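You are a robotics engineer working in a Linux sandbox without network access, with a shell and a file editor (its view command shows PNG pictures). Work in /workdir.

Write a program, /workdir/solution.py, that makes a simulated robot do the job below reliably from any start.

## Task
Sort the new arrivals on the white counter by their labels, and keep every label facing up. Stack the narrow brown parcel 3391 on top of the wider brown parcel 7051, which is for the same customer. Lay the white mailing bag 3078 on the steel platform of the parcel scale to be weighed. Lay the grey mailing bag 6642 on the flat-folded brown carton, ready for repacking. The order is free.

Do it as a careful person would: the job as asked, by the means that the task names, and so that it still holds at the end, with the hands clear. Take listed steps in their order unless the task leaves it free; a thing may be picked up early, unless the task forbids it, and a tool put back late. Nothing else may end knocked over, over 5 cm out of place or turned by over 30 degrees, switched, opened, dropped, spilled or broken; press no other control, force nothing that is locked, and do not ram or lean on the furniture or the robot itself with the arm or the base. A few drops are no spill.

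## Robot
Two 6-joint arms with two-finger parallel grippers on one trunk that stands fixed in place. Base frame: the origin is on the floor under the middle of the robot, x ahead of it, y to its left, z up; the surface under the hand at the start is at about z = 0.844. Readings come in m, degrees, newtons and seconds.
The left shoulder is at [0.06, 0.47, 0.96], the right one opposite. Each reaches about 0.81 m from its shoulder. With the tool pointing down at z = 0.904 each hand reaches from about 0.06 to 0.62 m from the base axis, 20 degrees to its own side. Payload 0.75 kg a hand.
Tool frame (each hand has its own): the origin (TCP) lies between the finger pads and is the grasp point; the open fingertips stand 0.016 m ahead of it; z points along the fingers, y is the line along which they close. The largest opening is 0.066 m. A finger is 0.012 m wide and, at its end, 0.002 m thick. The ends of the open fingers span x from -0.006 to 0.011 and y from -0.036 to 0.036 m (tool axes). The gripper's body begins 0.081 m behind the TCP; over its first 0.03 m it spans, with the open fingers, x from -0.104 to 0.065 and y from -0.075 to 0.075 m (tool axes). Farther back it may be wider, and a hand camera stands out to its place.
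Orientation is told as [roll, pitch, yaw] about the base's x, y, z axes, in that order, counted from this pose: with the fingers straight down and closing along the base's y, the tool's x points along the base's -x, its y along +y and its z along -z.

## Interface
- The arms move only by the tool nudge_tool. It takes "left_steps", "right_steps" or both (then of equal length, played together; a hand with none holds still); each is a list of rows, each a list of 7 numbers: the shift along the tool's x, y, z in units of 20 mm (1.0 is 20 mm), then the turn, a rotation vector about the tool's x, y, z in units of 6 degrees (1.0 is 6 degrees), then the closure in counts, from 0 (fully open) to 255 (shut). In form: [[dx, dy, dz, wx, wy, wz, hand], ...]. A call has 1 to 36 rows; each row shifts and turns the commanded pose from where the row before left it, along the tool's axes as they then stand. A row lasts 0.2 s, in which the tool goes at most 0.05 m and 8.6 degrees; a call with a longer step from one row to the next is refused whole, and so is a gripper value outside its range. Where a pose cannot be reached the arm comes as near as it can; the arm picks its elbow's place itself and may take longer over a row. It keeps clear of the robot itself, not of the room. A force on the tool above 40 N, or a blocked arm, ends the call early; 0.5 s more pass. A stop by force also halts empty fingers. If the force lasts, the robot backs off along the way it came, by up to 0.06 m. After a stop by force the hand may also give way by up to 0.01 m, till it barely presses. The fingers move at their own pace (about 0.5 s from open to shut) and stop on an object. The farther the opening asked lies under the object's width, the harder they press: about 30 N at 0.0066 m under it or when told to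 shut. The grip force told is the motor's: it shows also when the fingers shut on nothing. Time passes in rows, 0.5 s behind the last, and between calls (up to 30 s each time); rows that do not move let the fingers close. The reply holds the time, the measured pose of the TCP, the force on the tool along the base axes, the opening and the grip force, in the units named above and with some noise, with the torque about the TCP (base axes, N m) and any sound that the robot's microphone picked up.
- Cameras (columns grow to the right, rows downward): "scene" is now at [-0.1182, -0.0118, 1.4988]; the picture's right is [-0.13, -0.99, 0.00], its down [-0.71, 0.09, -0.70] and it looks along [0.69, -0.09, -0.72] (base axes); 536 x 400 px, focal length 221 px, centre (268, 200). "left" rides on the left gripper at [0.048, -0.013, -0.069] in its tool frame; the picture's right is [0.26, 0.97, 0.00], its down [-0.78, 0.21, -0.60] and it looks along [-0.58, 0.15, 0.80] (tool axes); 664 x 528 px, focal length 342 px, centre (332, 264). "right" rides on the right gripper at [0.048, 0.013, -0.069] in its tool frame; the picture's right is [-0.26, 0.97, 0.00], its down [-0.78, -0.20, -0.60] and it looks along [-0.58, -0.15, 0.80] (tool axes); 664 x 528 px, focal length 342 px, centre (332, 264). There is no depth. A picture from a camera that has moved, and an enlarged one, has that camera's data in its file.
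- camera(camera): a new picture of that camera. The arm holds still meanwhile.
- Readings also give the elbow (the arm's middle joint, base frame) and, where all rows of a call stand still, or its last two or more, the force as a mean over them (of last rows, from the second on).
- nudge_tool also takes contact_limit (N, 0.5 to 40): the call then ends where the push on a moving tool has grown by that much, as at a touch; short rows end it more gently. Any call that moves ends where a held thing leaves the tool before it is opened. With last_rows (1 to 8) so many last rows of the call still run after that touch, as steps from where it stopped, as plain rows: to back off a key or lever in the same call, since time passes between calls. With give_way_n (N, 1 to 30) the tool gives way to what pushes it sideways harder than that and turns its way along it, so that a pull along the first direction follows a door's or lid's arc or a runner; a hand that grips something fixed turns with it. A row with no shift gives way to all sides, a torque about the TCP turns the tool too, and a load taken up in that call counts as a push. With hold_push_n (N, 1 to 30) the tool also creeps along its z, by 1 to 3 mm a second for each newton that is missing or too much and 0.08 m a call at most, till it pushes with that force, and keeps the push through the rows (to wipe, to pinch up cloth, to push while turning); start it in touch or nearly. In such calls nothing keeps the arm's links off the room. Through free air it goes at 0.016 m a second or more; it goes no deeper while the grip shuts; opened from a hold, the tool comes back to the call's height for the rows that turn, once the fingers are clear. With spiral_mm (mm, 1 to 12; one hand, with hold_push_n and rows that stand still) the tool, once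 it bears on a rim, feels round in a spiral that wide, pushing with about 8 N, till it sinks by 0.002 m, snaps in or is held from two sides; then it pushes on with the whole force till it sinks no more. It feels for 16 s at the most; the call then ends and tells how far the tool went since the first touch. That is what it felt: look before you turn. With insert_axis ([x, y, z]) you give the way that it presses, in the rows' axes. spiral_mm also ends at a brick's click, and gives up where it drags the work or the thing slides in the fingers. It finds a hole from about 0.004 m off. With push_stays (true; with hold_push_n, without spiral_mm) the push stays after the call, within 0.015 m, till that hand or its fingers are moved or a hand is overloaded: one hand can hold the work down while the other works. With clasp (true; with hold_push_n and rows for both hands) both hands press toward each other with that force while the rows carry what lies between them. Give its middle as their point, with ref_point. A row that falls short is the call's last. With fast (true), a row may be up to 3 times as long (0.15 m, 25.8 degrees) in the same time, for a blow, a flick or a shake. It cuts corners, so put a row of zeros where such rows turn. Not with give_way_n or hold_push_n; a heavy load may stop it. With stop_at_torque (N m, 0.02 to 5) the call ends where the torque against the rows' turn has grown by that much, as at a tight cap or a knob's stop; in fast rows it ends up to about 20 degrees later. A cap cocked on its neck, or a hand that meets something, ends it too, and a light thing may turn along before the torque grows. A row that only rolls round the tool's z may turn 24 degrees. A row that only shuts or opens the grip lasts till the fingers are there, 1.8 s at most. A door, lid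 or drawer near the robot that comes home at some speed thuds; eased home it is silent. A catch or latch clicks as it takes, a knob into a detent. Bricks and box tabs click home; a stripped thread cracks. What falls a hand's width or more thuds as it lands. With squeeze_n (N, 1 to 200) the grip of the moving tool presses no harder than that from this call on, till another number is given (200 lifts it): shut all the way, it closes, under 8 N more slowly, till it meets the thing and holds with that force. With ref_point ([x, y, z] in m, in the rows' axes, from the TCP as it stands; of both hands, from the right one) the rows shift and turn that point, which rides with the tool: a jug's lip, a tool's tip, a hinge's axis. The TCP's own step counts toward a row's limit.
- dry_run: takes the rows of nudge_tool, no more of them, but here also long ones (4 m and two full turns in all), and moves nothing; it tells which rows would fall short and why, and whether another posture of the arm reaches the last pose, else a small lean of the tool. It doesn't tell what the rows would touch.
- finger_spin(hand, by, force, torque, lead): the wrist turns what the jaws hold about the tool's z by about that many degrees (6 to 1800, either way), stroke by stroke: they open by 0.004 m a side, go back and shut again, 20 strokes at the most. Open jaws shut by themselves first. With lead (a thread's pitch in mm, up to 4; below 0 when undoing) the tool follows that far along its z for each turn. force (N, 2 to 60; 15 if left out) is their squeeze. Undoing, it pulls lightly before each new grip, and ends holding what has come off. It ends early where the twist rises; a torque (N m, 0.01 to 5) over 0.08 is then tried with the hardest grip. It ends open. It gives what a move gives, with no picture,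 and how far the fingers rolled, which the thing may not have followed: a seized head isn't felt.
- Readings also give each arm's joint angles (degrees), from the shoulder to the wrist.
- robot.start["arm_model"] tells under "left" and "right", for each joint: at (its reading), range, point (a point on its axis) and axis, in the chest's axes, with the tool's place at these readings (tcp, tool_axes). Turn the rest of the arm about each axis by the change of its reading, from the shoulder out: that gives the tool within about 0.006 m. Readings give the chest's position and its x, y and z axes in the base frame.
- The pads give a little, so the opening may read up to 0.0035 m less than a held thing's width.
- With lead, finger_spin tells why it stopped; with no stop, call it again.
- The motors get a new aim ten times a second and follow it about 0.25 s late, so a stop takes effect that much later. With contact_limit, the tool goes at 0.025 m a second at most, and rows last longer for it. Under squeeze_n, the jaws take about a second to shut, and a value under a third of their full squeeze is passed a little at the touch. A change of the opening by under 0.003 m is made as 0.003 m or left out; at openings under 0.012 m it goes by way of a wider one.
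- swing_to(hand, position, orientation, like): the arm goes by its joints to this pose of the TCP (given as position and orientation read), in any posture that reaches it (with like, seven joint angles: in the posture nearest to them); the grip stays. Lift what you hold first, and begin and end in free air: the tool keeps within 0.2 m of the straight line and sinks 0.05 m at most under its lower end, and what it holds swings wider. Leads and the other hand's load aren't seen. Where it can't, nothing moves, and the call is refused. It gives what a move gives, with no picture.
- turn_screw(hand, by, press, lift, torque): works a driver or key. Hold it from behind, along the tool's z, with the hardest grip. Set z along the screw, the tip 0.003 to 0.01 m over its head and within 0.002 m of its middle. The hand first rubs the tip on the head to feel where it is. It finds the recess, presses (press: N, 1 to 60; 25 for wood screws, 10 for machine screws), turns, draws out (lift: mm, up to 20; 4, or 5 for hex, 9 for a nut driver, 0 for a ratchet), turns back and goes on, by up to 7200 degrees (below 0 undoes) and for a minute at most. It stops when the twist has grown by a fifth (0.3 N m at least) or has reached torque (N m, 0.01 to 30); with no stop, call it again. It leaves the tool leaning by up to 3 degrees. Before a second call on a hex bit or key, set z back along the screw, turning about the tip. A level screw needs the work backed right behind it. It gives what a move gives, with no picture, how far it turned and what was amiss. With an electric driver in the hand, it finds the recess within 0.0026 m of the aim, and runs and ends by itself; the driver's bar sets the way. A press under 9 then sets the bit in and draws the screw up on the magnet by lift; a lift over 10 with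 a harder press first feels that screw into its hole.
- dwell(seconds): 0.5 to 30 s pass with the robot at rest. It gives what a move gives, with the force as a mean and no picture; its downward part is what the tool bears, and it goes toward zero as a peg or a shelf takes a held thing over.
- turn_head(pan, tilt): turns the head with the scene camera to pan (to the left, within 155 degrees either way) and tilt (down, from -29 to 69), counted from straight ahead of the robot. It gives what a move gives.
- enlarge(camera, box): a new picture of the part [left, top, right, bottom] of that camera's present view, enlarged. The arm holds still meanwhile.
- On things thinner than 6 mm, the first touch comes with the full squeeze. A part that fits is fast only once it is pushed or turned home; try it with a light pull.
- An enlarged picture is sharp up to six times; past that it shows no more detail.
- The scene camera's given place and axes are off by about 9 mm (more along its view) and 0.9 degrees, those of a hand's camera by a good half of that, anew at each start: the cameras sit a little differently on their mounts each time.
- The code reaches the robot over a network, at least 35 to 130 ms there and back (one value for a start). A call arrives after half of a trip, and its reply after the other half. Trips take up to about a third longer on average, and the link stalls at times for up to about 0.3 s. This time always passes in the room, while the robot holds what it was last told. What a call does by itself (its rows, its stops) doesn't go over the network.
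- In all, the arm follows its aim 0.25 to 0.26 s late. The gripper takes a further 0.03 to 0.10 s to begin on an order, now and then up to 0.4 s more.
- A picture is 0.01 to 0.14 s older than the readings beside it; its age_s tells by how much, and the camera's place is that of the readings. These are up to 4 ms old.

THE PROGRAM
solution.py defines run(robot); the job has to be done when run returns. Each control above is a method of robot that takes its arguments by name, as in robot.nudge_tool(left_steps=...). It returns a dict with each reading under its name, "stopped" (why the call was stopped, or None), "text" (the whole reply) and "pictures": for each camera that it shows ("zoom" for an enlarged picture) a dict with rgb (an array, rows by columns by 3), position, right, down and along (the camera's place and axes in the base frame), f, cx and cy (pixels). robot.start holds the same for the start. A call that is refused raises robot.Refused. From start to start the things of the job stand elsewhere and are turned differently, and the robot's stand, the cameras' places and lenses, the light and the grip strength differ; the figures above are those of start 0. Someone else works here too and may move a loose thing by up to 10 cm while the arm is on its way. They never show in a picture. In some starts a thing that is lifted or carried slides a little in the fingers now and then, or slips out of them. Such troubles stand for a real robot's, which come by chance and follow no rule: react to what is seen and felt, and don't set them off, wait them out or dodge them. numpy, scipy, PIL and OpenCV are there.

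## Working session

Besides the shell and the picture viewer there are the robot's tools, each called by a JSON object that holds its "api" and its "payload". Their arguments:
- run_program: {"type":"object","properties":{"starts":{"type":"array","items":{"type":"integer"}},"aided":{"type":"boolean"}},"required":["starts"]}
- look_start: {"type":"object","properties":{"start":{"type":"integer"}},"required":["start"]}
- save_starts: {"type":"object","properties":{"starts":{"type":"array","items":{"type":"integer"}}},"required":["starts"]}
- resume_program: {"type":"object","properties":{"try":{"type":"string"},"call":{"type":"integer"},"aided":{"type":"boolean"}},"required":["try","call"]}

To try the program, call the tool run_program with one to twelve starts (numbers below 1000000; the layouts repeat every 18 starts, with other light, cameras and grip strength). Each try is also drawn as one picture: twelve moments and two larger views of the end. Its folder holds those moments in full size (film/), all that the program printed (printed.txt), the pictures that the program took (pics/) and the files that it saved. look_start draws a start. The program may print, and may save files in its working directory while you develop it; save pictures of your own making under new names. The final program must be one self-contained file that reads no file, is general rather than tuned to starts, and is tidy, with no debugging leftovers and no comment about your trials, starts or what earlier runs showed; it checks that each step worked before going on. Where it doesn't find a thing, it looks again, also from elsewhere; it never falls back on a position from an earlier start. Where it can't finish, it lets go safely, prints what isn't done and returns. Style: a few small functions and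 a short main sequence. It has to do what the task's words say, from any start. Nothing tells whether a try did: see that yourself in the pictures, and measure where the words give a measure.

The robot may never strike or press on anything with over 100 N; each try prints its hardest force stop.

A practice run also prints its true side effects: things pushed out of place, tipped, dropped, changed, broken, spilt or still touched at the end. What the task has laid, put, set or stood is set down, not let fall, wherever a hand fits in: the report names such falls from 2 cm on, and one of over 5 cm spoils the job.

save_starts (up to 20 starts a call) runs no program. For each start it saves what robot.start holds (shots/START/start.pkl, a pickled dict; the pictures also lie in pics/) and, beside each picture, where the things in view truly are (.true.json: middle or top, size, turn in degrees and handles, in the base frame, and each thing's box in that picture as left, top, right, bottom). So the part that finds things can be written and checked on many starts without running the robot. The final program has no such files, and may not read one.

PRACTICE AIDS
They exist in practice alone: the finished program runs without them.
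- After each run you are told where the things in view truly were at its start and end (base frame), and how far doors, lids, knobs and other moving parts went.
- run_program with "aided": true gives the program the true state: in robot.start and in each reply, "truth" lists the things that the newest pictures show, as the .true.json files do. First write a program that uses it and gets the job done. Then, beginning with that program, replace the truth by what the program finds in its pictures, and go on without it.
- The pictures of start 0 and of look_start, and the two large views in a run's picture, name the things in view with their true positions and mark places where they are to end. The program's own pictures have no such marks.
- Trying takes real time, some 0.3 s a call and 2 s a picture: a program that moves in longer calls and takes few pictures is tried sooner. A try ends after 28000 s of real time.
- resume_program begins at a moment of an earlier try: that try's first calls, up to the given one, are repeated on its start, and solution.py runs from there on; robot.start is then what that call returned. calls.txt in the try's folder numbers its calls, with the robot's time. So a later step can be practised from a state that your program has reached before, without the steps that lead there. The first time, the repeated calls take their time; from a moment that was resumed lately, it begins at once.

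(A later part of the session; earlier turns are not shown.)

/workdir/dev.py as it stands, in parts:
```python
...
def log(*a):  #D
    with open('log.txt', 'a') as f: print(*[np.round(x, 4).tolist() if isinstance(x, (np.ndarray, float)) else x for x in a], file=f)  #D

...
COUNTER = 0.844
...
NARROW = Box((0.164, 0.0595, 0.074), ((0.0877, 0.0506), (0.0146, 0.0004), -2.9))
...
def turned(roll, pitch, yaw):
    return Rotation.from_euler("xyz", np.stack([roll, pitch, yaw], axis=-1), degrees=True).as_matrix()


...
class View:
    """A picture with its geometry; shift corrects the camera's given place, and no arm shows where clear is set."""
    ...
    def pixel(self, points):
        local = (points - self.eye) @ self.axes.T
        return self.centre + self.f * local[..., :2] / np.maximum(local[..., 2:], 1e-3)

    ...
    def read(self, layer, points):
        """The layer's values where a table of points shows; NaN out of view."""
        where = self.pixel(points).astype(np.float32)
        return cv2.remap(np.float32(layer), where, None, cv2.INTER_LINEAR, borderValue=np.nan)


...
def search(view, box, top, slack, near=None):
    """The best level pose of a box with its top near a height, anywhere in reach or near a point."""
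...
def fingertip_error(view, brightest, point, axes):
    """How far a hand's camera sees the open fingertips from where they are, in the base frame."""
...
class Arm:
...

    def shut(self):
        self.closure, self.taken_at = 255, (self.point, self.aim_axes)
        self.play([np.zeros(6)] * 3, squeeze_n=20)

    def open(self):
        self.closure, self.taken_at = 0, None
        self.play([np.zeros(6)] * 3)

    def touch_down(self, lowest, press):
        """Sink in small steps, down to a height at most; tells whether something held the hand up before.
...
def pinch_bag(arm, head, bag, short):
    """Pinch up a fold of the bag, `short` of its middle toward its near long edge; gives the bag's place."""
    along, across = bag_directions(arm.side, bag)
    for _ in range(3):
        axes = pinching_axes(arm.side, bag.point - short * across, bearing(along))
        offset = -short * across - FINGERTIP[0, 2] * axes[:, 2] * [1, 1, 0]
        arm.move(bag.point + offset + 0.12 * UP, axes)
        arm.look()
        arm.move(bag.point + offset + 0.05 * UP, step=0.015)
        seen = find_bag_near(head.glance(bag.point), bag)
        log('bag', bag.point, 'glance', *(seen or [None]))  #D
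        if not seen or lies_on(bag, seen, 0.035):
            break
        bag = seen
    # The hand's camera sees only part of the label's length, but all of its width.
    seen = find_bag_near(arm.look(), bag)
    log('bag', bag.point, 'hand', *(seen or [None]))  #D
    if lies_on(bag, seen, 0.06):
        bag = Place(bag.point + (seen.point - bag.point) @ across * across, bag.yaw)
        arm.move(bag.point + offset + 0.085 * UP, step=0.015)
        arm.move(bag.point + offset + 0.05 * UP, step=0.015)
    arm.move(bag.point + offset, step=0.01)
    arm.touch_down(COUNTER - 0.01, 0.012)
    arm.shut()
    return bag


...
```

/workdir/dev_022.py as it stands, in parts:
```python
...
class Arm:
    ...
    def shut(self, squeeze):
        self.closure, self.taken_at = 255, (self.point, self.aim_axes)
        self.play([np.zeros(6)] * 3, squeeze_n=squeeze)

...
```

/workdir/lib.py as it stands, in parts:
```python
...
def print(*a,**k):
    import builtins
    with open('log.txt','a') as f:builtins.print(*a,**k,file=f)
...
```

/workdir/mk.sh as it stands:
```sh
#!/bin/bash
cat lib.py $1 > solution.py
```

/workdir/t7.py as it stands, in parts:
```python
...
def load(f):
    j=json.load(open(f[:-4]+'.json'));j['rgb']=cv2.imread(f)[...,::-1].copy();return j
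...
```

View /workdir/v/wz.png

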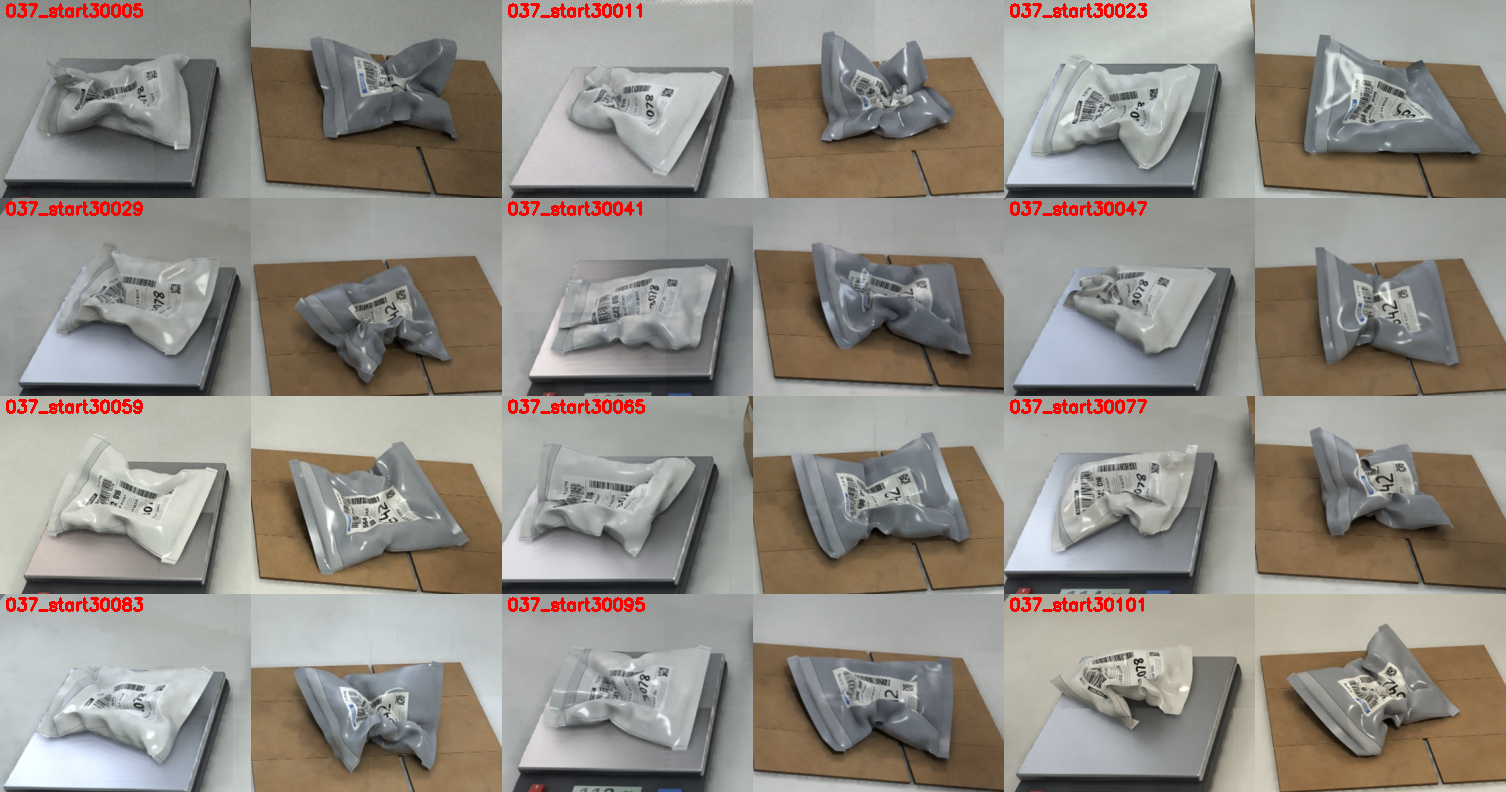

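```bash
cd /workdir && grep -n "plan\|servo\|SETBACK\|look" runs/037_start30041/log.txt | cut -c1-200 | head -60; ls runs/037_start30041/pics | grep left.png | head -30; cat hv.py
```

```text
19:plan (np.float64(2.012165132254326), 'left', np.float64(247.07275757542538), 50)
21:look [-10.0639, 8.1069, 10.2199]
24:look [-9.343, 7.813, 10.347]
25:servo [0.4094, -0.0159, 0.9362, 0.3637, 2.5172, 66.55] 0.5368 error [19.7842, -16.593, -30.0003]
28:look [-9.5667, 7.9684, 9.9837]
29:servo [0.4118, -0.0117, 0.935, -2.7548, 4.2899, 67.4606] 0.4813 error [-4.1751, 0.0428, -1.9919]
32:look [-9.9437, 7.6705, 10.0606]
33:servo [0.4136, -0.0078, 0.935, -1.9314, 3.4812, 68.7516] 0.4885 error [-5.9652, 0.085, -3.899]
44:SETBACK a finger landed on the narrow parcel
67:plan (np.float64(0.9547180477253658), 'left', np.float64(247.06512669111052), 50)
69:look [-10.4741, 8.4892, 10.5483]
72:look [-8.7413, 7.4819, 10.6346]
73:servo [0.4107, -0.0134, 0.938, -2.7014, 3.3366, 67.2895] 0.5945 error [26.0342, -2.9974, -30.5888]
76:look [-9.5704, 8.0132, 10.3064]
77:servo [0.4121, -0.0111, 0.935, -3.1628, 4.0474, 67.7213] 0.4836 error [-3.0778, 1.7341, -13.6147]
80:look [-9.8849, 7.8758, 10.0094]
81:servo [0.4141, -0.0074, 0.9347, -1.7352, 3.379, 67.0516] 0.4948 error [-5.4911, 2.1911, -1.076]
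84:look [-9.5262, 7.7972, 10.3347]
85:servo [0.4144, -0.0075, 0.935, -2.0373, 3.3672, 67.002] 0.5036 error [0.8245, 0.1689, 0.3839]
93:SETBACK a finger landed on the narrow parcel
116:plan (np.float64(0.9907281843405942), 'left', np.float64(247.22740515417013), 50)
118:look [-10.0017, 7.6373, 10.0114]
121:look [-8.9251, 7.8131, 10.851]
122:servo [0.4109, -0.0131, 0.9378, -2.1902, 3.3896, 67.3938] 0.5973 error [25.4858, -3.8612, -30.3065]
125:look [-9.4839, 7.7332, 10.001]
126:servo [0.4128, -0.0091, 0.9356, -1.6709, 3.2983, 68.5667] 0.506 error [-4.3031, -0.0488, -14.6798]
129:look [-8.9333, 7.798, 9.6261]
130:servo [0.4138, -0.0082, 0.9356, -1.7908, 3.2898, 67.1161] 0.4944 error [-3.1762, 2.645, -0.3681]
133:look [-9.2376, 7.2503, 9.6392]
134:servo [0.4142, -0.0086, 0.9356, -1.6625, 3.3919, 66.9578] 0.4873 error [0.2453, 0.942, 0.041]
142:SETBACK a finger landed on the narrow parcel
165:plan (np.float64(1.012895144056122), 'left', np.float64(247.1923938576706), 50)
167:look [-9.5545, 7.8188, 9.8843]
170:look [-9.5058, 7.4421, 9.5135]
171:servo [0.4108, -0.0139, 0.9368, -2.6914, 3.4267, 67.3749] 0.5953 error [24.7048, -3.5161, -30.9936]
174:look [-9.203, 7.53, 9.8666]
175:servo [0.4137, -0.0072, 0.9358, -0.1416, 3.0527, 68.3401] 0.4848 error [-6.5039, 1.7534, -12.6545]
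178:look [-9.6782, 7.5265, 9.6468]
179:servo [0.414, -0.0072, 0.9357, -1.9001, 3.1524, 68.6726] 0.4899 error [-1.4701, 0.5091, 0.022]
187:SETBACK a finger landed on the narrow parcel
210:plan (np.float64(0.978708788936721), 'left', np.float64(246.98827714074002), 50)
212:look [-9.6079, 8.1188, 9.7489]
215:look [-9.2365, 7.7124, 9.7276]
216:servo [0.4112, -0.0137, 0.9376, -0.1412, 3.0442, 67.2914] 0.5858 error [26.5195, -0.056, -27.6031]
219:look [-9.2048, 7.9076, 9.8916]
220:servo [0.4119, -0.0122, 0.9352, -2.5343, 3.9609, 67.5924] 0.5161 error [-2.2929, -1.9875, -17.3633]
223:look [-9.1636, 7.6358, 9.5364]
224:servo [0.4144, -0.0079, 0.9348, -2.0103, 3.6291, 67.1937] 0.4981 error [-5.6849, 1.4872, 3.8349]
227:look [-9.2292, 7.4647, 9.629]
228:servo [0.415, -0.006, 0.9355, -1.5913, 3.2178, 68.6144] 0.5009 error [-3.3679, 0.9021, 3.5762]
235:SETBACK a finger landed on the narrow parcel
258:plan (np.float64(0.9819941337750102), 'left', np.float64(247.04977221134163), 50)
260:look [-9.7061, 8.1598, 9.5435]
263:look [-9.5076, 7.5258, 9.7304]
264:servo [0.4114, -0.0127, 0.9373, -1.075, 3.3796, 67.368] 0.59 error [25.5714, -1.1085, -28.5759]
267:look [-9.0511, 7.6986, 9.7572]
268:servo [0.4127, -0.01, 0.9361, -1.6545, 3.3837, 68.3545] 0.515 error [-3.0009, -1.6006, -17.3713]
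271:look [-9.4532, 7.5813, 9.4675]
272:servo [0.4141, -0.008, 0.9353, -1.496, 3.3207, 67.0173] 0.4893 error [-3.6698, 0.8166, 0.8808]
280:SETBACK a finger landed on the narrow parcel
000_left.png
014_left.png
017_left.png
021_left.png
024_left.png
053_left.png
056_left.png
060_left.png
063_left.png
067_left.png
091_left.png
094_left.png
098_left.png
101_left.png
104_left.png
129_left.png
132_left.png
135_left.png
139_left.png
163_left.png
166_left.png
169_left.png
172_left.png
176_left.png
197_left.png
201_left.png
204_left.png
207_left.png
230_left.png
234_left.png
import sys,glob,pickle,numpy as np,cv2
ims=[]
for d in sys.argv[1:]:
    for f in sorted(glob.glob(f'runs/033_start{d}/hand_*.pkl')):
        h=pickle.load(open(f,'rb'));im=cv2.resize(h['pic']['rgb'][...,::-1],(415,330),interpolation=cv2.INTER_AREA).copy()
        cv2.putText(im,f'{d} {h["side"]}',(3,14),0,0.5,(0,0,255));ims.append(im)
cv2.imwrite('v/hv.png',np.vstack([np.hstack(ims[i:i+4]) for i in range(0,len(ims),4)]))
```

```bash
cd /workdir && cat > ov.py <<'E'
"""python3 ov.py RUN_DIR n1 n2 ..: overlay fitted pose on hand pictures (index into servo lines)"""
import sys,glob,json,re,numpy as np,cv2,dev
d='runs/'+sys.argv[1]
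L=open(d+'/log.txt').read().splitlines()
pics=sorted([f for f in glob.glob(d+'/pics/*.png') if re.search('(left|right).png',f) and not f.split('/')[-1].startswith('000')],key=lambda f:int(f.split('/')[-1].split('_')[0]))
looks=[i for i,l in enumerate(L) if l.startswith('look')]
ims=[]
for k in map(int,sys.argv[2:]):
    f=pics[k]; j=json.load(open(f[:-4]+'.json')); im=cv2.imread(f); j['rgb']=im[...,::-1]
    e=np.array(eval(L[looks[k]][5:]))/1000
    side='left' if 'left' in f else 'right'
    # tool axes from camera axes
    v=dev.View(j)
    loc={'left':np.array([[0.26,0.97,0],[-0.78,0.21,-0.6],[-0.58,0.15,0.8]]),'right':np.array([[-0.26,0.97,0],[-0.78,-0.2,-0.6],[-0.58,-0.15,0.8]])}[side]
    A=v.axes.T@loc
    v=dev.View(j,-A@e)
    nx=L[looks[k]+1]
    if nx.startswith('servo'):
        pose=np.array(eval(re.search(r'\[.*?\]',nx).group(0)))
        R=dev.turned(*pose[3:]); s=np.array(dev.NARROW.size)
        c=np.array([[-1,-1],[1,-1],[1,1],[-1,1]])*s[:2]/2
        for z in (0,-s[2]):
            P=np.c_[c,np.full(4,z)]@R.T+pose[:3]
            for a,b in zip(P,np.roll(P,1,0)):
                q=np.linspace(a,b,40); q=q[(q-v.eye)@v.axes[2]>0.01]
                if len(q)>1: cv2.polylines(im,[np.int32(v.pixel(q))],False,(0,0,255) if z==0 else (255,0,0),1)
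        ls,lm,lt=dev.NARROW.label
        P=(np.c_[np.array([[-1,-1],[1,-1],[1,1],[-1,1]])*np.array(ls)/2,np.zeros(4)]@dev.turned(0,0,lt).T+[*lm,0])@R.T+pose[:3]
        for a,b in zip(P,np.roll(P,1,0)):
            q=np.linspace(a,b,40); q=q[(q-v.eye)@v.axes[2]>0.01]
            if len(q)>1: cv2.polylines(im,[np.int32(v.pixel(q))],False,(0,255,0),1)
    ims.append(im)
cv2.imwrite('v/a.png',np.hstack(ims))
E
python3 ov.py 037_start30041 1 3 8
```

```text
(no output)
```

View /workdir/v/a.png

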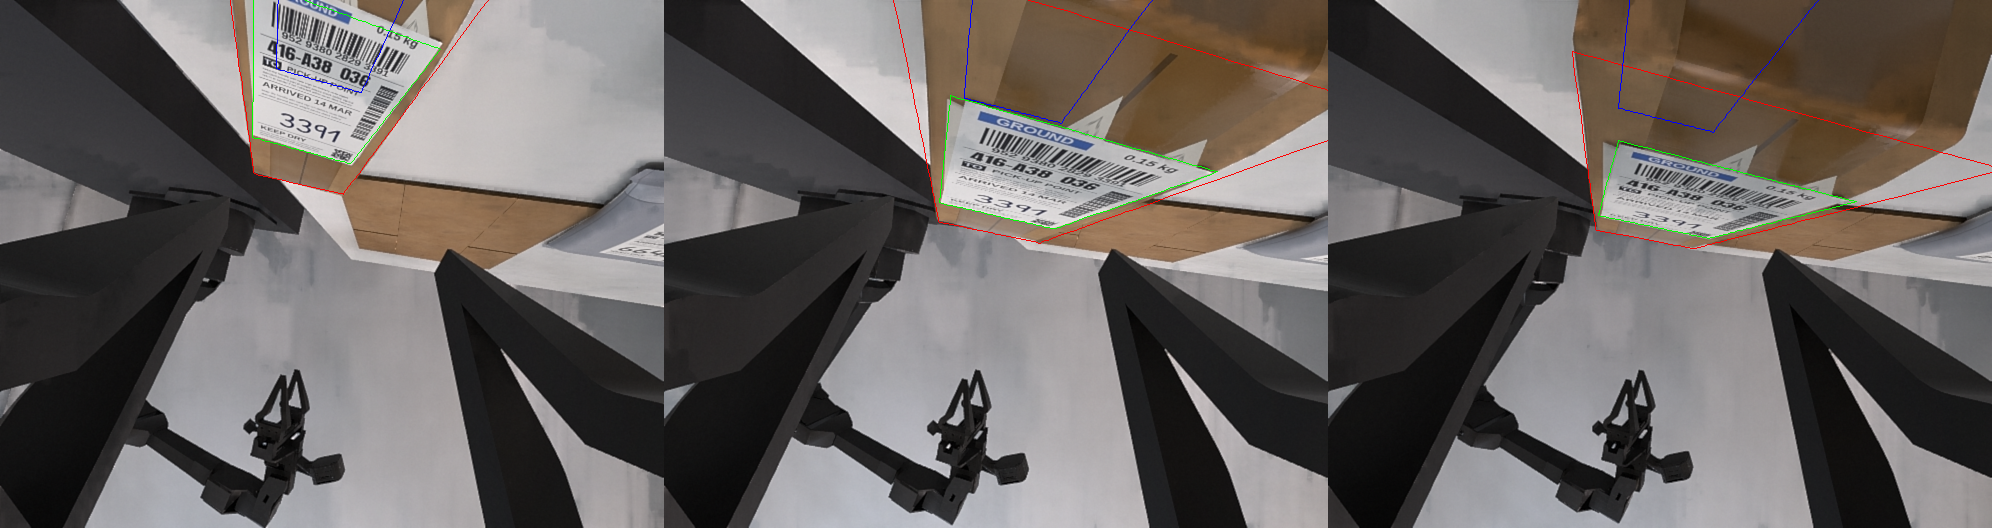

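```bash
cd /workdir && for d in runs/036_* runs/037_*; do echo -n "${d:5} "; grep -m1 '^plan' $d/log.txt | sed 's/np.float64//g' | awk '{printf "%s %s lean %s ", $3, substr($4,1,7), $5}'; grep -m3 '^look' $d/log.txt | tail -1; done
cat > ft.py <<'E'
import sys,glob,json,re,numpy as np,cv2,dev
d='runs/'+sys.argv[1]; side=sys.argv[2]
pics=sorted(glob.glob(d+f'/pics/*{side}.png'),key=lambda f:int(f.split('/')[-1].split('_')[0]))
br=0;out=[]
for k,f in enumerate(pics[:int(sys.argv[3])+1]):
    im=cv2.imread(f); br=np.maximum(br,im.max(axis=2))
j=json.load(open(f[:-4]+'.json')); j['rgb']=im[...,::-1]
v=dev.View(j)
loc={'left':np.array([[0.26,0.97,0],[-0.78,0.21,-0.6],[-0.58,0.15,0.8]]),'right':np.array([[-0.26,0.97,0],[-0.78,-0.2,-0.6],[-0.58,-0.15,0.8]])}[side]
U,_,Vt=np.linalg.svd(v.axes.T@loc); A=U@Vt
P=v.eye-A@[0.048,-0.013 if side=='left' else 0.013,-0.069]
e=dev.fingertip_error(v,br,P,A); print(A.T@e*1000)
v2=dev.View(j,-e)
for s in (-1,1):
    c=v2.pixel(P+(dev.FINGERTIP*[1,s,1])@A.T)
    row=[]
    for src in (im,cv2.cvtColor(br,cv2.COLOR_GRAY2BGR)):
        x0,y0=np.int32(c[0])-50
        t=cv2.resize(np.uint8(255*(src[y0:y0+100,x0:x0+100]/255)**0.5),None,fx=4,fy=4,interpolation=cv2.INTER_NEAREST)
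        cv2.polylines(t,[np.int32((c-[x0,y0]+0.5)*4)],True,(0,0,255),1); out.append(t)
cv2.imwrite('v/a.png',np.hstack(out))
E
python3 ft.py 037_start30041 left 4
```

```text
036_start111 'left', (224.01 lean 40) look [4.1351, -2.5892, -1.9185]
036_start113 'left', (344.14 lean 35) look [6.3216, -0.6202, -2.2593]
036_start116 'right', (135.75 lean 40) look [4.0985, -0.6876, 0.3119]
036_start117 'left', (-58.91 lean 50) look [11.1256, -1.9009, -3.0485]
036_start118 'right', (29.044 lean 50) look [-0.3309, -2.705, 11.0776]
036_start119 'left', (270.10 lean 35) look [7.938, 0.6572, 2.9463]
036_start120 'left', (286.60 lean 40) look [-1.2118, -1.5738, 2.8951]
036_start121 'right', (31.985 lean 50) look [-2.5504, -1.4318, 2.1017]
036_start122 'right', (14.889 lean 45) look [5.5308, 0.7623, 5.6459]
036_start123 'left', (238.91 lean 50) look [3.1801, 1.0432, -1.8088]
036_start124 'left', (-40.07 lean 40) look [3.0205, -1.9262, -1.4554]
036_start125 'left', (245.60 lean 50) look [4.716, -1.301, 0.9427]
037_start30005 'left', (245.23 lean 50) look [12.1687, -2.058, -7.8623]
037_start30011 'left', (-15.36 lean 45) look [15.3015, 2.4232, -12.3404]
037_start30023 'left', (246.15 lean 50) look [-0.2532, -2.3732, 1.3064]
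037_start30029 'left', (343.80 lean 45) look [0.3808, 4.6042, 9.0751]
037_start30041 'left', (247.07 lean 50) look [-9.5667, 7.9684, 9.9837]
037_start30047 'left', (344.27 lean 40) look [-5.7916, 3.453, 2.7161]
037_start30059 'left', (244.45 lean 50) look [0.1618, 1.1621, 7.3382]
037_start30065 'left', (345.16 lean 45) look [5.4431, 2.396, 1.7016]
037_start30077 'left', (246.09 lean 50) look [6.005, -4.2937, -3.9148]
037_start30083 'left', (343.21 lean 35) look [3.7726, 0.0259, 0.7145]
037_start30095 'left', (245.12 lean 50) look [-2.7727, 0.3508, 4.6518]
037_start30101 'left', (344.18 lean 45) look [8.8003, -1.1402, -14.0198]
[-10.11393748   7.79254152   9.7058868 ]
```

View /workdir/v/a.png

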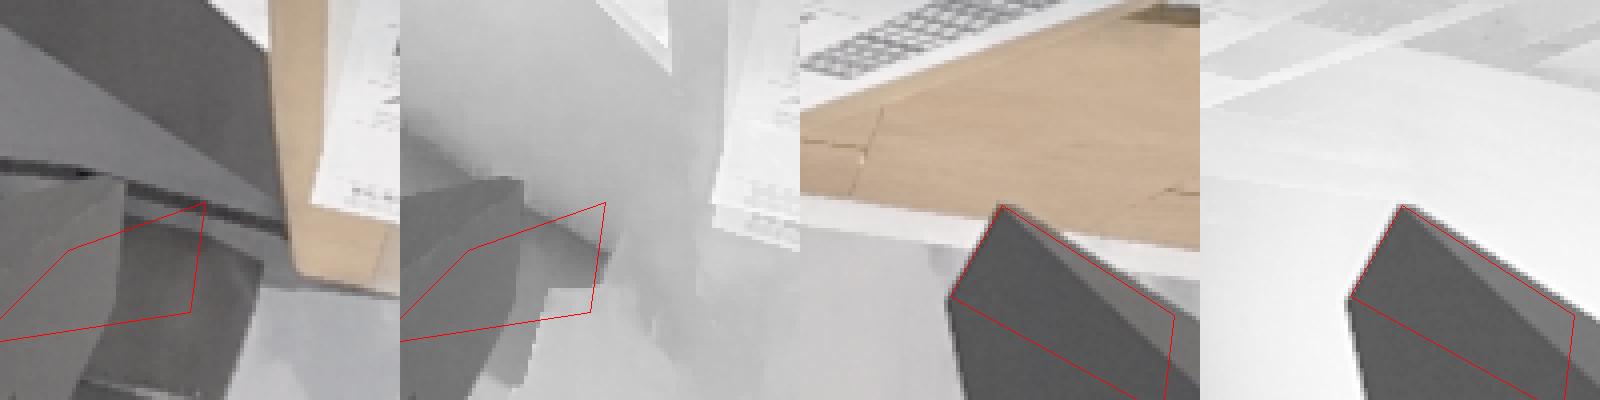

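```bash
cd /workdir && for s in 037_start30011 037_start30101 037_start30005 036_start117; do python3 ft.py $s left 3; cp v/a.png v/t_$s.png; done; python3 ft.py 036_start118 right 3; cp v/a.png v/t_118.png; python3 - <<'E'
import cv2,numpy as np,glob
ims=[cv2.resize(cv2.imread(f),None,fx=0.6,fy=0.6,interpolation=cv2.INTER_AREA) for f in ['v/t_037_start30011.png','v/t_037_start30101.png','v/t_037_start30005.png','v/t_036_start117.png','v/t_118.png']]
a=np.vstack(ims)
b=cv2.imread('runs/037_start30041/pics/000_left.png'); b=cv2.resize(b,(500,400)); b=np.vstack([b,np.zeros((a.shape[0]-400,500,3),np.uint8)])
cv2.imwrite('v/a.png',np.hstack([a,b]))
E
rm v/t_*
```

```text
[ 15.10191196   2.35103687 -12.74400493]
[  8.13111137  -1.63696584 -14.9453773 ]
[11.0643813  -1.91198678 -8.77665364]
[10.26410943 -2.01270215 -3.86520995]
[-0.12254088 -2.67329175 10.249073  ]
```

View /workdir/v/a.png

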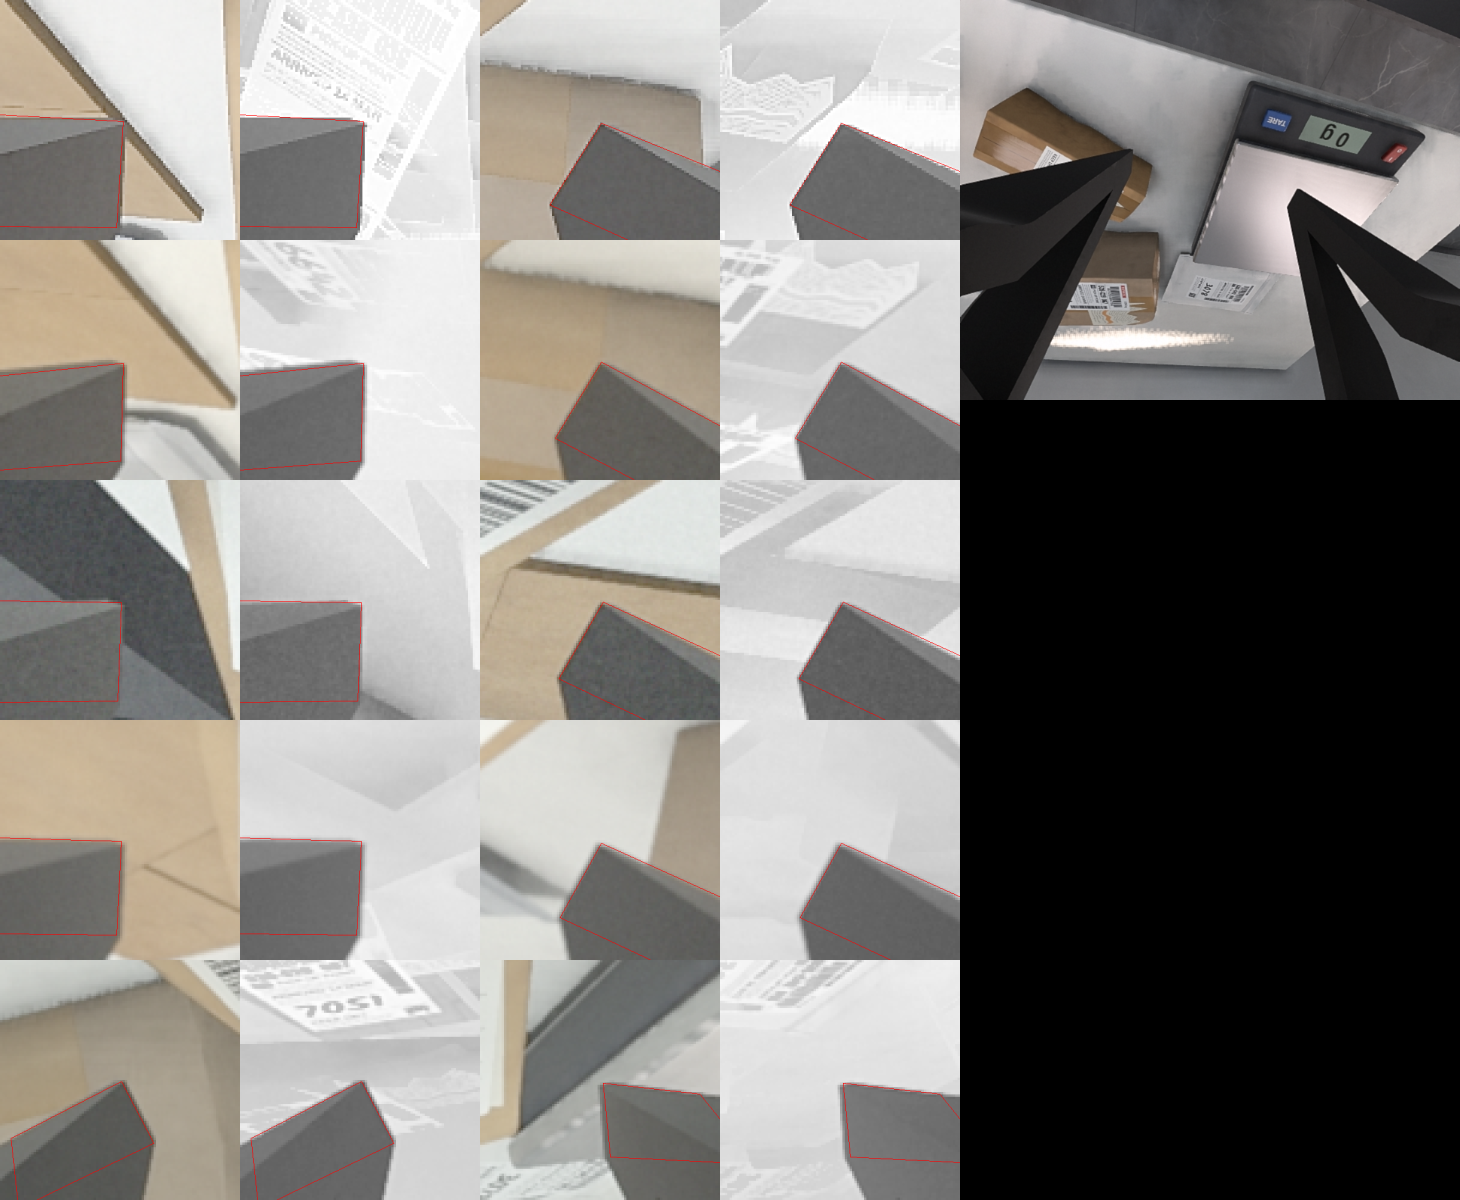

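```bash
cd /workdir && python3 - <<'E'
import re,glob,numpy as np
mx=[]
for d in sorted(glob.glob('runs/03[4-7]_*')):
    try: L=open(d+'/log.txt').read().splitlines()
    except: continue
    for i,l in enumerate(L):
        if l.startswith('narrow by hand'):
            lags=[]
            for m in L[i+1:]:
                g=re.search(r'err \[.*?, .*?, (.*?)\].*gap ([\d.]+)',m)
                if not g or float(g.group(2))<0.0645: break
                lags.append(float(g.group(1)))
            ok=not m.startswith('SETBACK')
            if ok and lags: mx.append(max(lags))
print(np.sort(mx))
E
for d in runs/037_* runs/036_start113 runs/036_start125 runs/035_start113; do echo -n "${d:5} "; grep -E '^bag.*(glance|hand)' $d/log.txt | tail -2 | sed -E 's/bag \[([^,]*),[^]]*\] (glance|hand) \[([^,]*),.*/\1 \2 \3/' | tr '\n' ' '; grep '^pinch' $d/log.txt | tail -1 | sed 's/np.float64//g' | cut -c1-70; done
```

```text
[ 6.7  6.8  7.2  7.3  7.4  7.4  7.6  7.8  7.9  7.9  8.   8.1  8.1  8.1
  8.1  8.2  8.2  8.4  8.5  8.8  8.9  9.   9.1  9.1  9.2  9.2  9.2  9.4
  9.4  9.7 10.1 10.5 10.5 11. ]
037_start30005 0.691 glance 0.692 0.691 hand 0.688 pinch 90.0 ((1.0354109580060769), (79.99999999999999), 30)
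037_start30011 0.7035 glance 0.703 0.7035 hand 0.704 pinch 92.4895 ((1.75), (72.48952078819273), 45)
037_start30023 0.689 glance 0.689 0.689 hand 0.6888 pinch 90.0 ((1.0), (79.99999999999999), 30)
037_start30029 0.694 glance 0.693 0.694 hand 0.7056 pinch 90.0 ((1.4594251131281322), (79.99999999999999), 45)
037_start30041 0.692 glance 0.692 0.692 hand 0.688 pinch 90.0 ((1.0755307865324106), (79.99999999999999), 33)
037_start30047 0.699 glance 0.698 0.699 hand 0.7 pinch 90.0 ((1.7), (69.99999999999999), 42)
037_start30059 0.687 glance 0.686 0.687 hand 0.6875 pinch 90.0 ((0.956258896335112), (89.99999999999999), 45)
037_start30065 0.704 glance 0.7092 0.704 hand 0.701 pinch 90.0 ((1.7318911730391358), (70.00000000000001), 42)
037_start30077 0.691 glance 0.691 0.691 hand 0.6892 pinch 90.0 ((1.05), (80.00000000000001), 33)
037_start30083 0.691 glance 0.691 0.691 hand 0.7024 pinch 90.0 ((1.3238037852328643), (79.99999999999999), 45)
037_start30095 0.689 glance 0.69 0.689 hand 0.689 pinch 90.0 ((1.0), (79.99999999999999), 30)
037_start30101 0.699 glance 0.698 0.699 hand 0.6977 pinch 90.0 ((1.6560682747909756), (69.99999999999999), 39)
036_start113 0.6967 glance 0.695 0.6967 hand 0.7 pinch 92.2026 ((1.7), (72.20256972312929), 42)
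036_start125 0.6514 glance 0.6493 0.6514 hand 0.6359 pinch 90.0 ((0.55), (89.99999999999999), 33)
035_start113 0.7017 glance 0.701 0.7017 hand 0.7042 pinch 92.2906 ((1.7), (72.29064893722534), 42)
```

```bash
cd /workdir && python3 - <<'E'
import re,glob,numpy as np
rows=[]
for d in sorted(glob.glob('runs/03[5-7]_*')):
    L=open(d+'/log.txt').read().splitlines()
    for i,l in enumerate(L):
        if l.startswith('bag') and 'hand' in l:
            prev=None;gaps=[]
            for m in L[i+1:]:
                g=re.search(r'aim \[.*?, .*?, (.*?)\] err \[.*?, .*?, (.*?)\].*F \[.*?, .*?, (.*?)\] gap ([\d.]+)',m)
                if not g: continue
                z,lag,fz,gap=map(float,g.groups())
                if gap<0.06: gaps.append(round(gap*1000))
                elif gaps: break
                else: prev=(z,lag,fz)
            lean=[x for x in L[:i] if x.startswith('pinch')][-1].split(',')[-1][:-1]
            rows.append((prev[1],d[5:],round(prev[0]+prev[1]/1000-0.844,4),prev[2],lean,gaps))
for r in sorted(rows): print(*r)
E
```

```text
8.0 037_start30059 0.022 7.8  45 [16, 16, 16, 16, 15, 15]
8.4 035_start111 0.0214 9.9  15 [28, 15, 0]
8.6 035_start116 0.0176 10.3  3 [14, 13, 13, 13, 13, 13]
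9.1 036_start125 0.0231 8.8  45 [23, 0]
11.5 036_start121 0.0175 10.2  0 [13, 11, 11, 11, 10, 10]
11.7 035_start116 0.0607 19.4  0 [8, 2, 2, 2, 2, 2]
11.8 036_start119 0.0178 16.4  0 [15, 13, 12, 12, 2, 2]
11.8 037_start30083 0.0218 9.5  33 [13, 11, 11, 10, 10, 10]
11.9 036_start116 0.0179 16.7  0 [11, 10, 10, 10, 10, 10]
11.9 036_start119 0.0179 11.8  9 [15, 12, 13, 10, 10, 10]
12.0 035_start115 0.017 13.9  0 [14, 2, 2, 2, 1, 2]
12.0 037_start30077 0.026 12.0  33 [17, 11, 11, 11, 10, 10]
12.1 035_start112 0.0251 8.5  21 [14, 13, 13, 13, 13, 13]
12.2 036_start117 0.0182 10.6  0 [23, 23, 23, 22, 19, 19]
12.4 037_start30005 0.0264 16.3  30 [24, 13, 13, 11, 11, 11]
12.5 036_start123 0.0185 13.1  0 [14, 13, 13, 13, 13, 12]
12.5 037_start30041 0.0265 9.5  27 [13, 12, 12, 12, 11, 11]
12.5 037_start30041 0.0265 10.2  33 [17, 14, 14, 11, 5, 3]
12.6 035_start114 0.0176 14.2  0 [13, 12, 12, 11, 9, 9]
12.7 035_start109 0.0177 10.6  0 [21, 3, 2, 2, 2, 2]
12.7 036_start120 0.0187 12.0  0 [14, 12, 12, 12, 11, 11]
12.7 036_start121 0.0187 15.8  0 [14, 14, 14, 13, 13, 13]
13.0 037_start30011 0.019 17.3  24 [14, 13, 13, 13, 12, 11]
13.1 036_start117 0.0191 13.3  0 [14, 14, 13, 13, 13, 13]
13.1 037_start30029 0.0191 13.5  27 [15, 12, 12, 12, 12, 11]
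13.1 037_start30065 0.0191 13.8  27 [14, 13, 13, 12, 10, 10]
13.2 037_start30077 0.0272 11.2  36 [21, 11, 12, 11, 11, 11]
13.2 037_start30101 0.0192 11.2  27 [21, 18, 0]
13.3 037_start30047 0.0193 13.2  24 [13, 12, 12, 9, 2, 2]
13.4 035_start108 0.0184 12.6  0 [10, 12, 12, 12, 12, 11]
13.4 036_start113 0.0194 14.0  27 [14, 11, 10, 9, 8, 8]
13.4 036_start124 0.0194 12.0  9 [16, 15, 14, 13, 13, 13]
13.7 037_start30059 0.0277 10.3  36 [17, 13, 13, 12, 12, 12]
13.8 037_start30095 0.0278 10.1  33 [13, 13, 13, 13, 12, 12]
13.9 035_start110 0.0229 15.9  24 [19, 13, 11, 11, 11, 10]
14.0 035_start112 0.027 18.2  0 [1, 2, 1, 2, 1, 2]
14.0 037_start30029 0.028 9.9  45 [16, 12, 12, 12, 12, 11]
14.2 035_start108 0.0192 13.1  9 [13, 12, 12, 11, 10, 10]
14.3 035_start113 0.0193 14.1  27 [13, 11, 11, 11, 10, 10]
14.3 036_start116 0.0163 14.8  3 [14, 12, 12, 12, 12, 12]
14.5 037_start30023 0.0285 9.1  39 [23, 21, 21, 20, 14, 14]
14.6 036_start125 0.0286 10.4  45 [13, 13, 13, 13, 12, 12]
14.6 037_start30095 0.0206 9.3  30 [16, 12, 12, 12, 12, 12]
14.7 035_start109 0.0197 13.9  18 [16, 15, 15, 15, 15, 15]
14.7 036_start122 0.0167 15.8  6 [14, 13, 12, 12, 12, 11]
14.7 037_start30005 0.0287 11.2  45 [23, 21, 19, 0]
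14.8 035_start110 0.0198 13.3  0 [14, 12, 12, 12, 12, 12]
14.8 037_start30101 0.0288 12.6  39 [18, 13, 12, 12, 12, 12]
15.2 035_start114 0.0122 10.4  36 [15, 14, 13, 12, 12, 12]
15.2 036_start111 0.0212 16.6  21 [24, 21, 13, 13, 13, 13]
15.3 036_start111 0.0173 15.8  0 [22, 13, 12, 10, 9, 10]
15.3 037_start30101 0.0613 19.0  0 [1, 1, 1, 1, 1, 1]
15.4 036_start124 0.0174 18.7  0 [11, 10, 10, 10, 10, 10]
15.4 037_start30065 0.0294 12.0  42 [15, 14, 13, 13, 13, 13]
15.5 035_start115 0.0205 13.4  24 [13, 12, 12, 12, 12, 12]
15.5 036_start123 0.0175 10.3  0 [21, 13, 13, 2, 2, 2]
15.8 037_start30083 0.0298 11.0  45 [18, 12, 12, 12, 11, 11]
15.9 036_start122 0.0179 16.2  0 [16, 15, 15, 15, 14, 14]
16.1 035_start108 0.0611 20.4  0 [10, 4, 4, 4, 3, 3]
16.1 036_start118 0.0181 18.2  0 [23, 3, 2, 2, 2, 2]
16.4 035_start111 0.0174 17.4  0 [24, 21, 21, 20, 20, 18]
16.4 036_start120 0.0184 15.1  0 [15, 13, 13, 12, 11, 12]
16.6 036_start118 0.0186 19.5  0 [21, 20, 20, 19, 19, 20]
16.8 035_start116 0.0178 15.9  0 [15, 13, 12, 12, 11, 12]
17.2 035_start112 0.0622 24.4  0 [13, 10, 9, 9, 9, 7]
17.8 037_start30023 0.0198 13.2  30 [14, 13, 13, 13, 13, 13]
18.1 035_start110 0.0591 16.9  0 [30, 12, 12, 12, 12, 12]
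18.1 035_start111 0.0231 17.1  0 [12, 10, 9, 9, 9, 9]
18.1 036_start113 0.0321 11.9  42 [14, 12, 13, 2, 2, 1]
18.9 037_start30047 0.0289 13.0  42 [16, 14, 13, 13, 13, 12]
19.8 037_start30005 0.0618 23.0  0 [12, 4, 4, 4, 4, 4]
20.4 036_start125 0.0264 12.3  33 [6, 4, 4, 4, 4, 4]
23.6 037_start30011 0.0376 14.0  45 [4, 4, 4, 3, 3, 3]
27.1 035_start113 0.0401 15.5  42 [2, 2, 2, 2, 2, 2]
```

```bash
cd /workdir && python3 - <<'E'
import re,glob,numpy as np
for d in sorted(glob.glob('runs/0[23]*')):
    try: L=open(d+'/log.txt').read().splitlines()
    except: continue
    prev=None;grab=None
    for i,l in enumerate(L):
        g=re.search(r'^  (.) [\d.]+ aim (\[.*?\]) err (\[.*?\]).*gap ([\d.]+)',l)
        if not g: continue
        p=np.array(eval(g.group(2)))+np.array(eval(g.group(3)))/1000; gap=float(g.group(4))
        if prev is not None and prev>0.064 and gap<0.064: grab=(p,gap)
        if 'left the tool' in l: print(d[5:],'gap at grab',grab[1],'moved',np.round((p-grab[0])*1000))
        prev=gap
E
```

```text
020_start13 gap at grab 0.0034 moved [ -1.  -6. 147.]
022_start3 gap at grab 0.0602 moved [ -2.   2. 119.]
023_start3 gap at grab 0.0029 moved [-51. -31. 216.]
025_start16 gap at grab 0.0008 moved [-176.   -3.  206.]
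025_start5 gap at grab 0.0005 moved [-9. -7. 16.]
025_start6 gap at grab 0.0 moved [-9. -5. 21.]
026_start12 gap at grab 0.0021 moved [ -9. -33. 213.]
027_start2007 gap at grab 0.0208 moved [-92. -21. 212.]
027_start2007 gap at grab 0.0304 moved [12. 17. 95.]
027_start2017 gap at grab 0.0337 moved [-23.  19. 174.]
027_start3007 gap at grab 0.0317 moved [-97. -35. 170.]
027_start3010 gap at grab 0.0152 moved [-196.   10.  148.]
027_start3010 gap at grab 0.0355 moved [-230.  -15.  165.]
027_start3015 gap at grab 0.0204 moved [-6. -3. 13.]
027_start4005 gap at grab 0.0616 moved [ 5.  7. 40.]
027_start4015 gap at grab 0.0457 moved [-1. -3. 31.]
027_start4015 gap at grab 0.0295 moved [-135.  -20.  167.]
028_start5017 gap at grab 0.0 moved [-10.   4.  15.]
028_start6000 gap at grab 0.0055 moved [-101.  -25.  165.]
028_start7008 gap at grab 0.0006 moved [-240. -105.   60.]
028_start7015 gap at grab 0.0 moved [-1. -3. 22.]
028_start8005 gap at grab 0.0008 moved [-207.  -29.   90.]
029_start11000 gap at grab 0.0266 moved [-194.   25.  167.]
029_start9002 gap at grab 0.013 moved [-194.  -15.  200.]
030_start15007 gap at grab 0.0137 moved [-166.   34.  169.]
030_start16003 gap at grab 0.0269 moved [-3. -5. 69.]
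030_start16015 gap at grab 0.0275 moved [-3. -4. 78.]
035_start111 gap at grab 0.0277 moved [-93. -43. 145.]
035_start116 gap at grab 0.0595 moved [-18. -15. 101.]
036_start125 gap at grab 0.0228 moved [-36.  -6. 145.]
037_start30005 gap at grab 0.0228 moved [-152.   27.  152.]
037_start30011 gap at grab 0.0588 moved [ -5.   4. 116.]
037_start30101 gap at grab 0.0211 moved [-83.  18. 188.]
```

```bash
cd /workdir && python3 - <<'E'
s=open('dev.py').read()
s=s.replace("def shut(self):","def shut(self, squeeze=20):").replace("squeeze_n=20)","squeeze_n=squeeze)")
s=s.replace("    arm.touch_down(COUNTER - 0.01, 0.012)\n    arm.shut()","    arm.touch_down(COUNTER - 0.01, 0.012)\n    arm.shut(30)")
open('solution.py','w').write(s)
E
diff dev.py solution.py
```

```text
425c425
<     def shut(self):
---
>     def shut(self, squeeze=20):
427c427
<         self.play([np.zeros(6)] * 3, squeeze_n=20)
---
>         self.play([np.zeros(6)] * 3, squeeze_n=squeeze)
630c630
<     arm.shut()
---
>     arm.shut(30)
```

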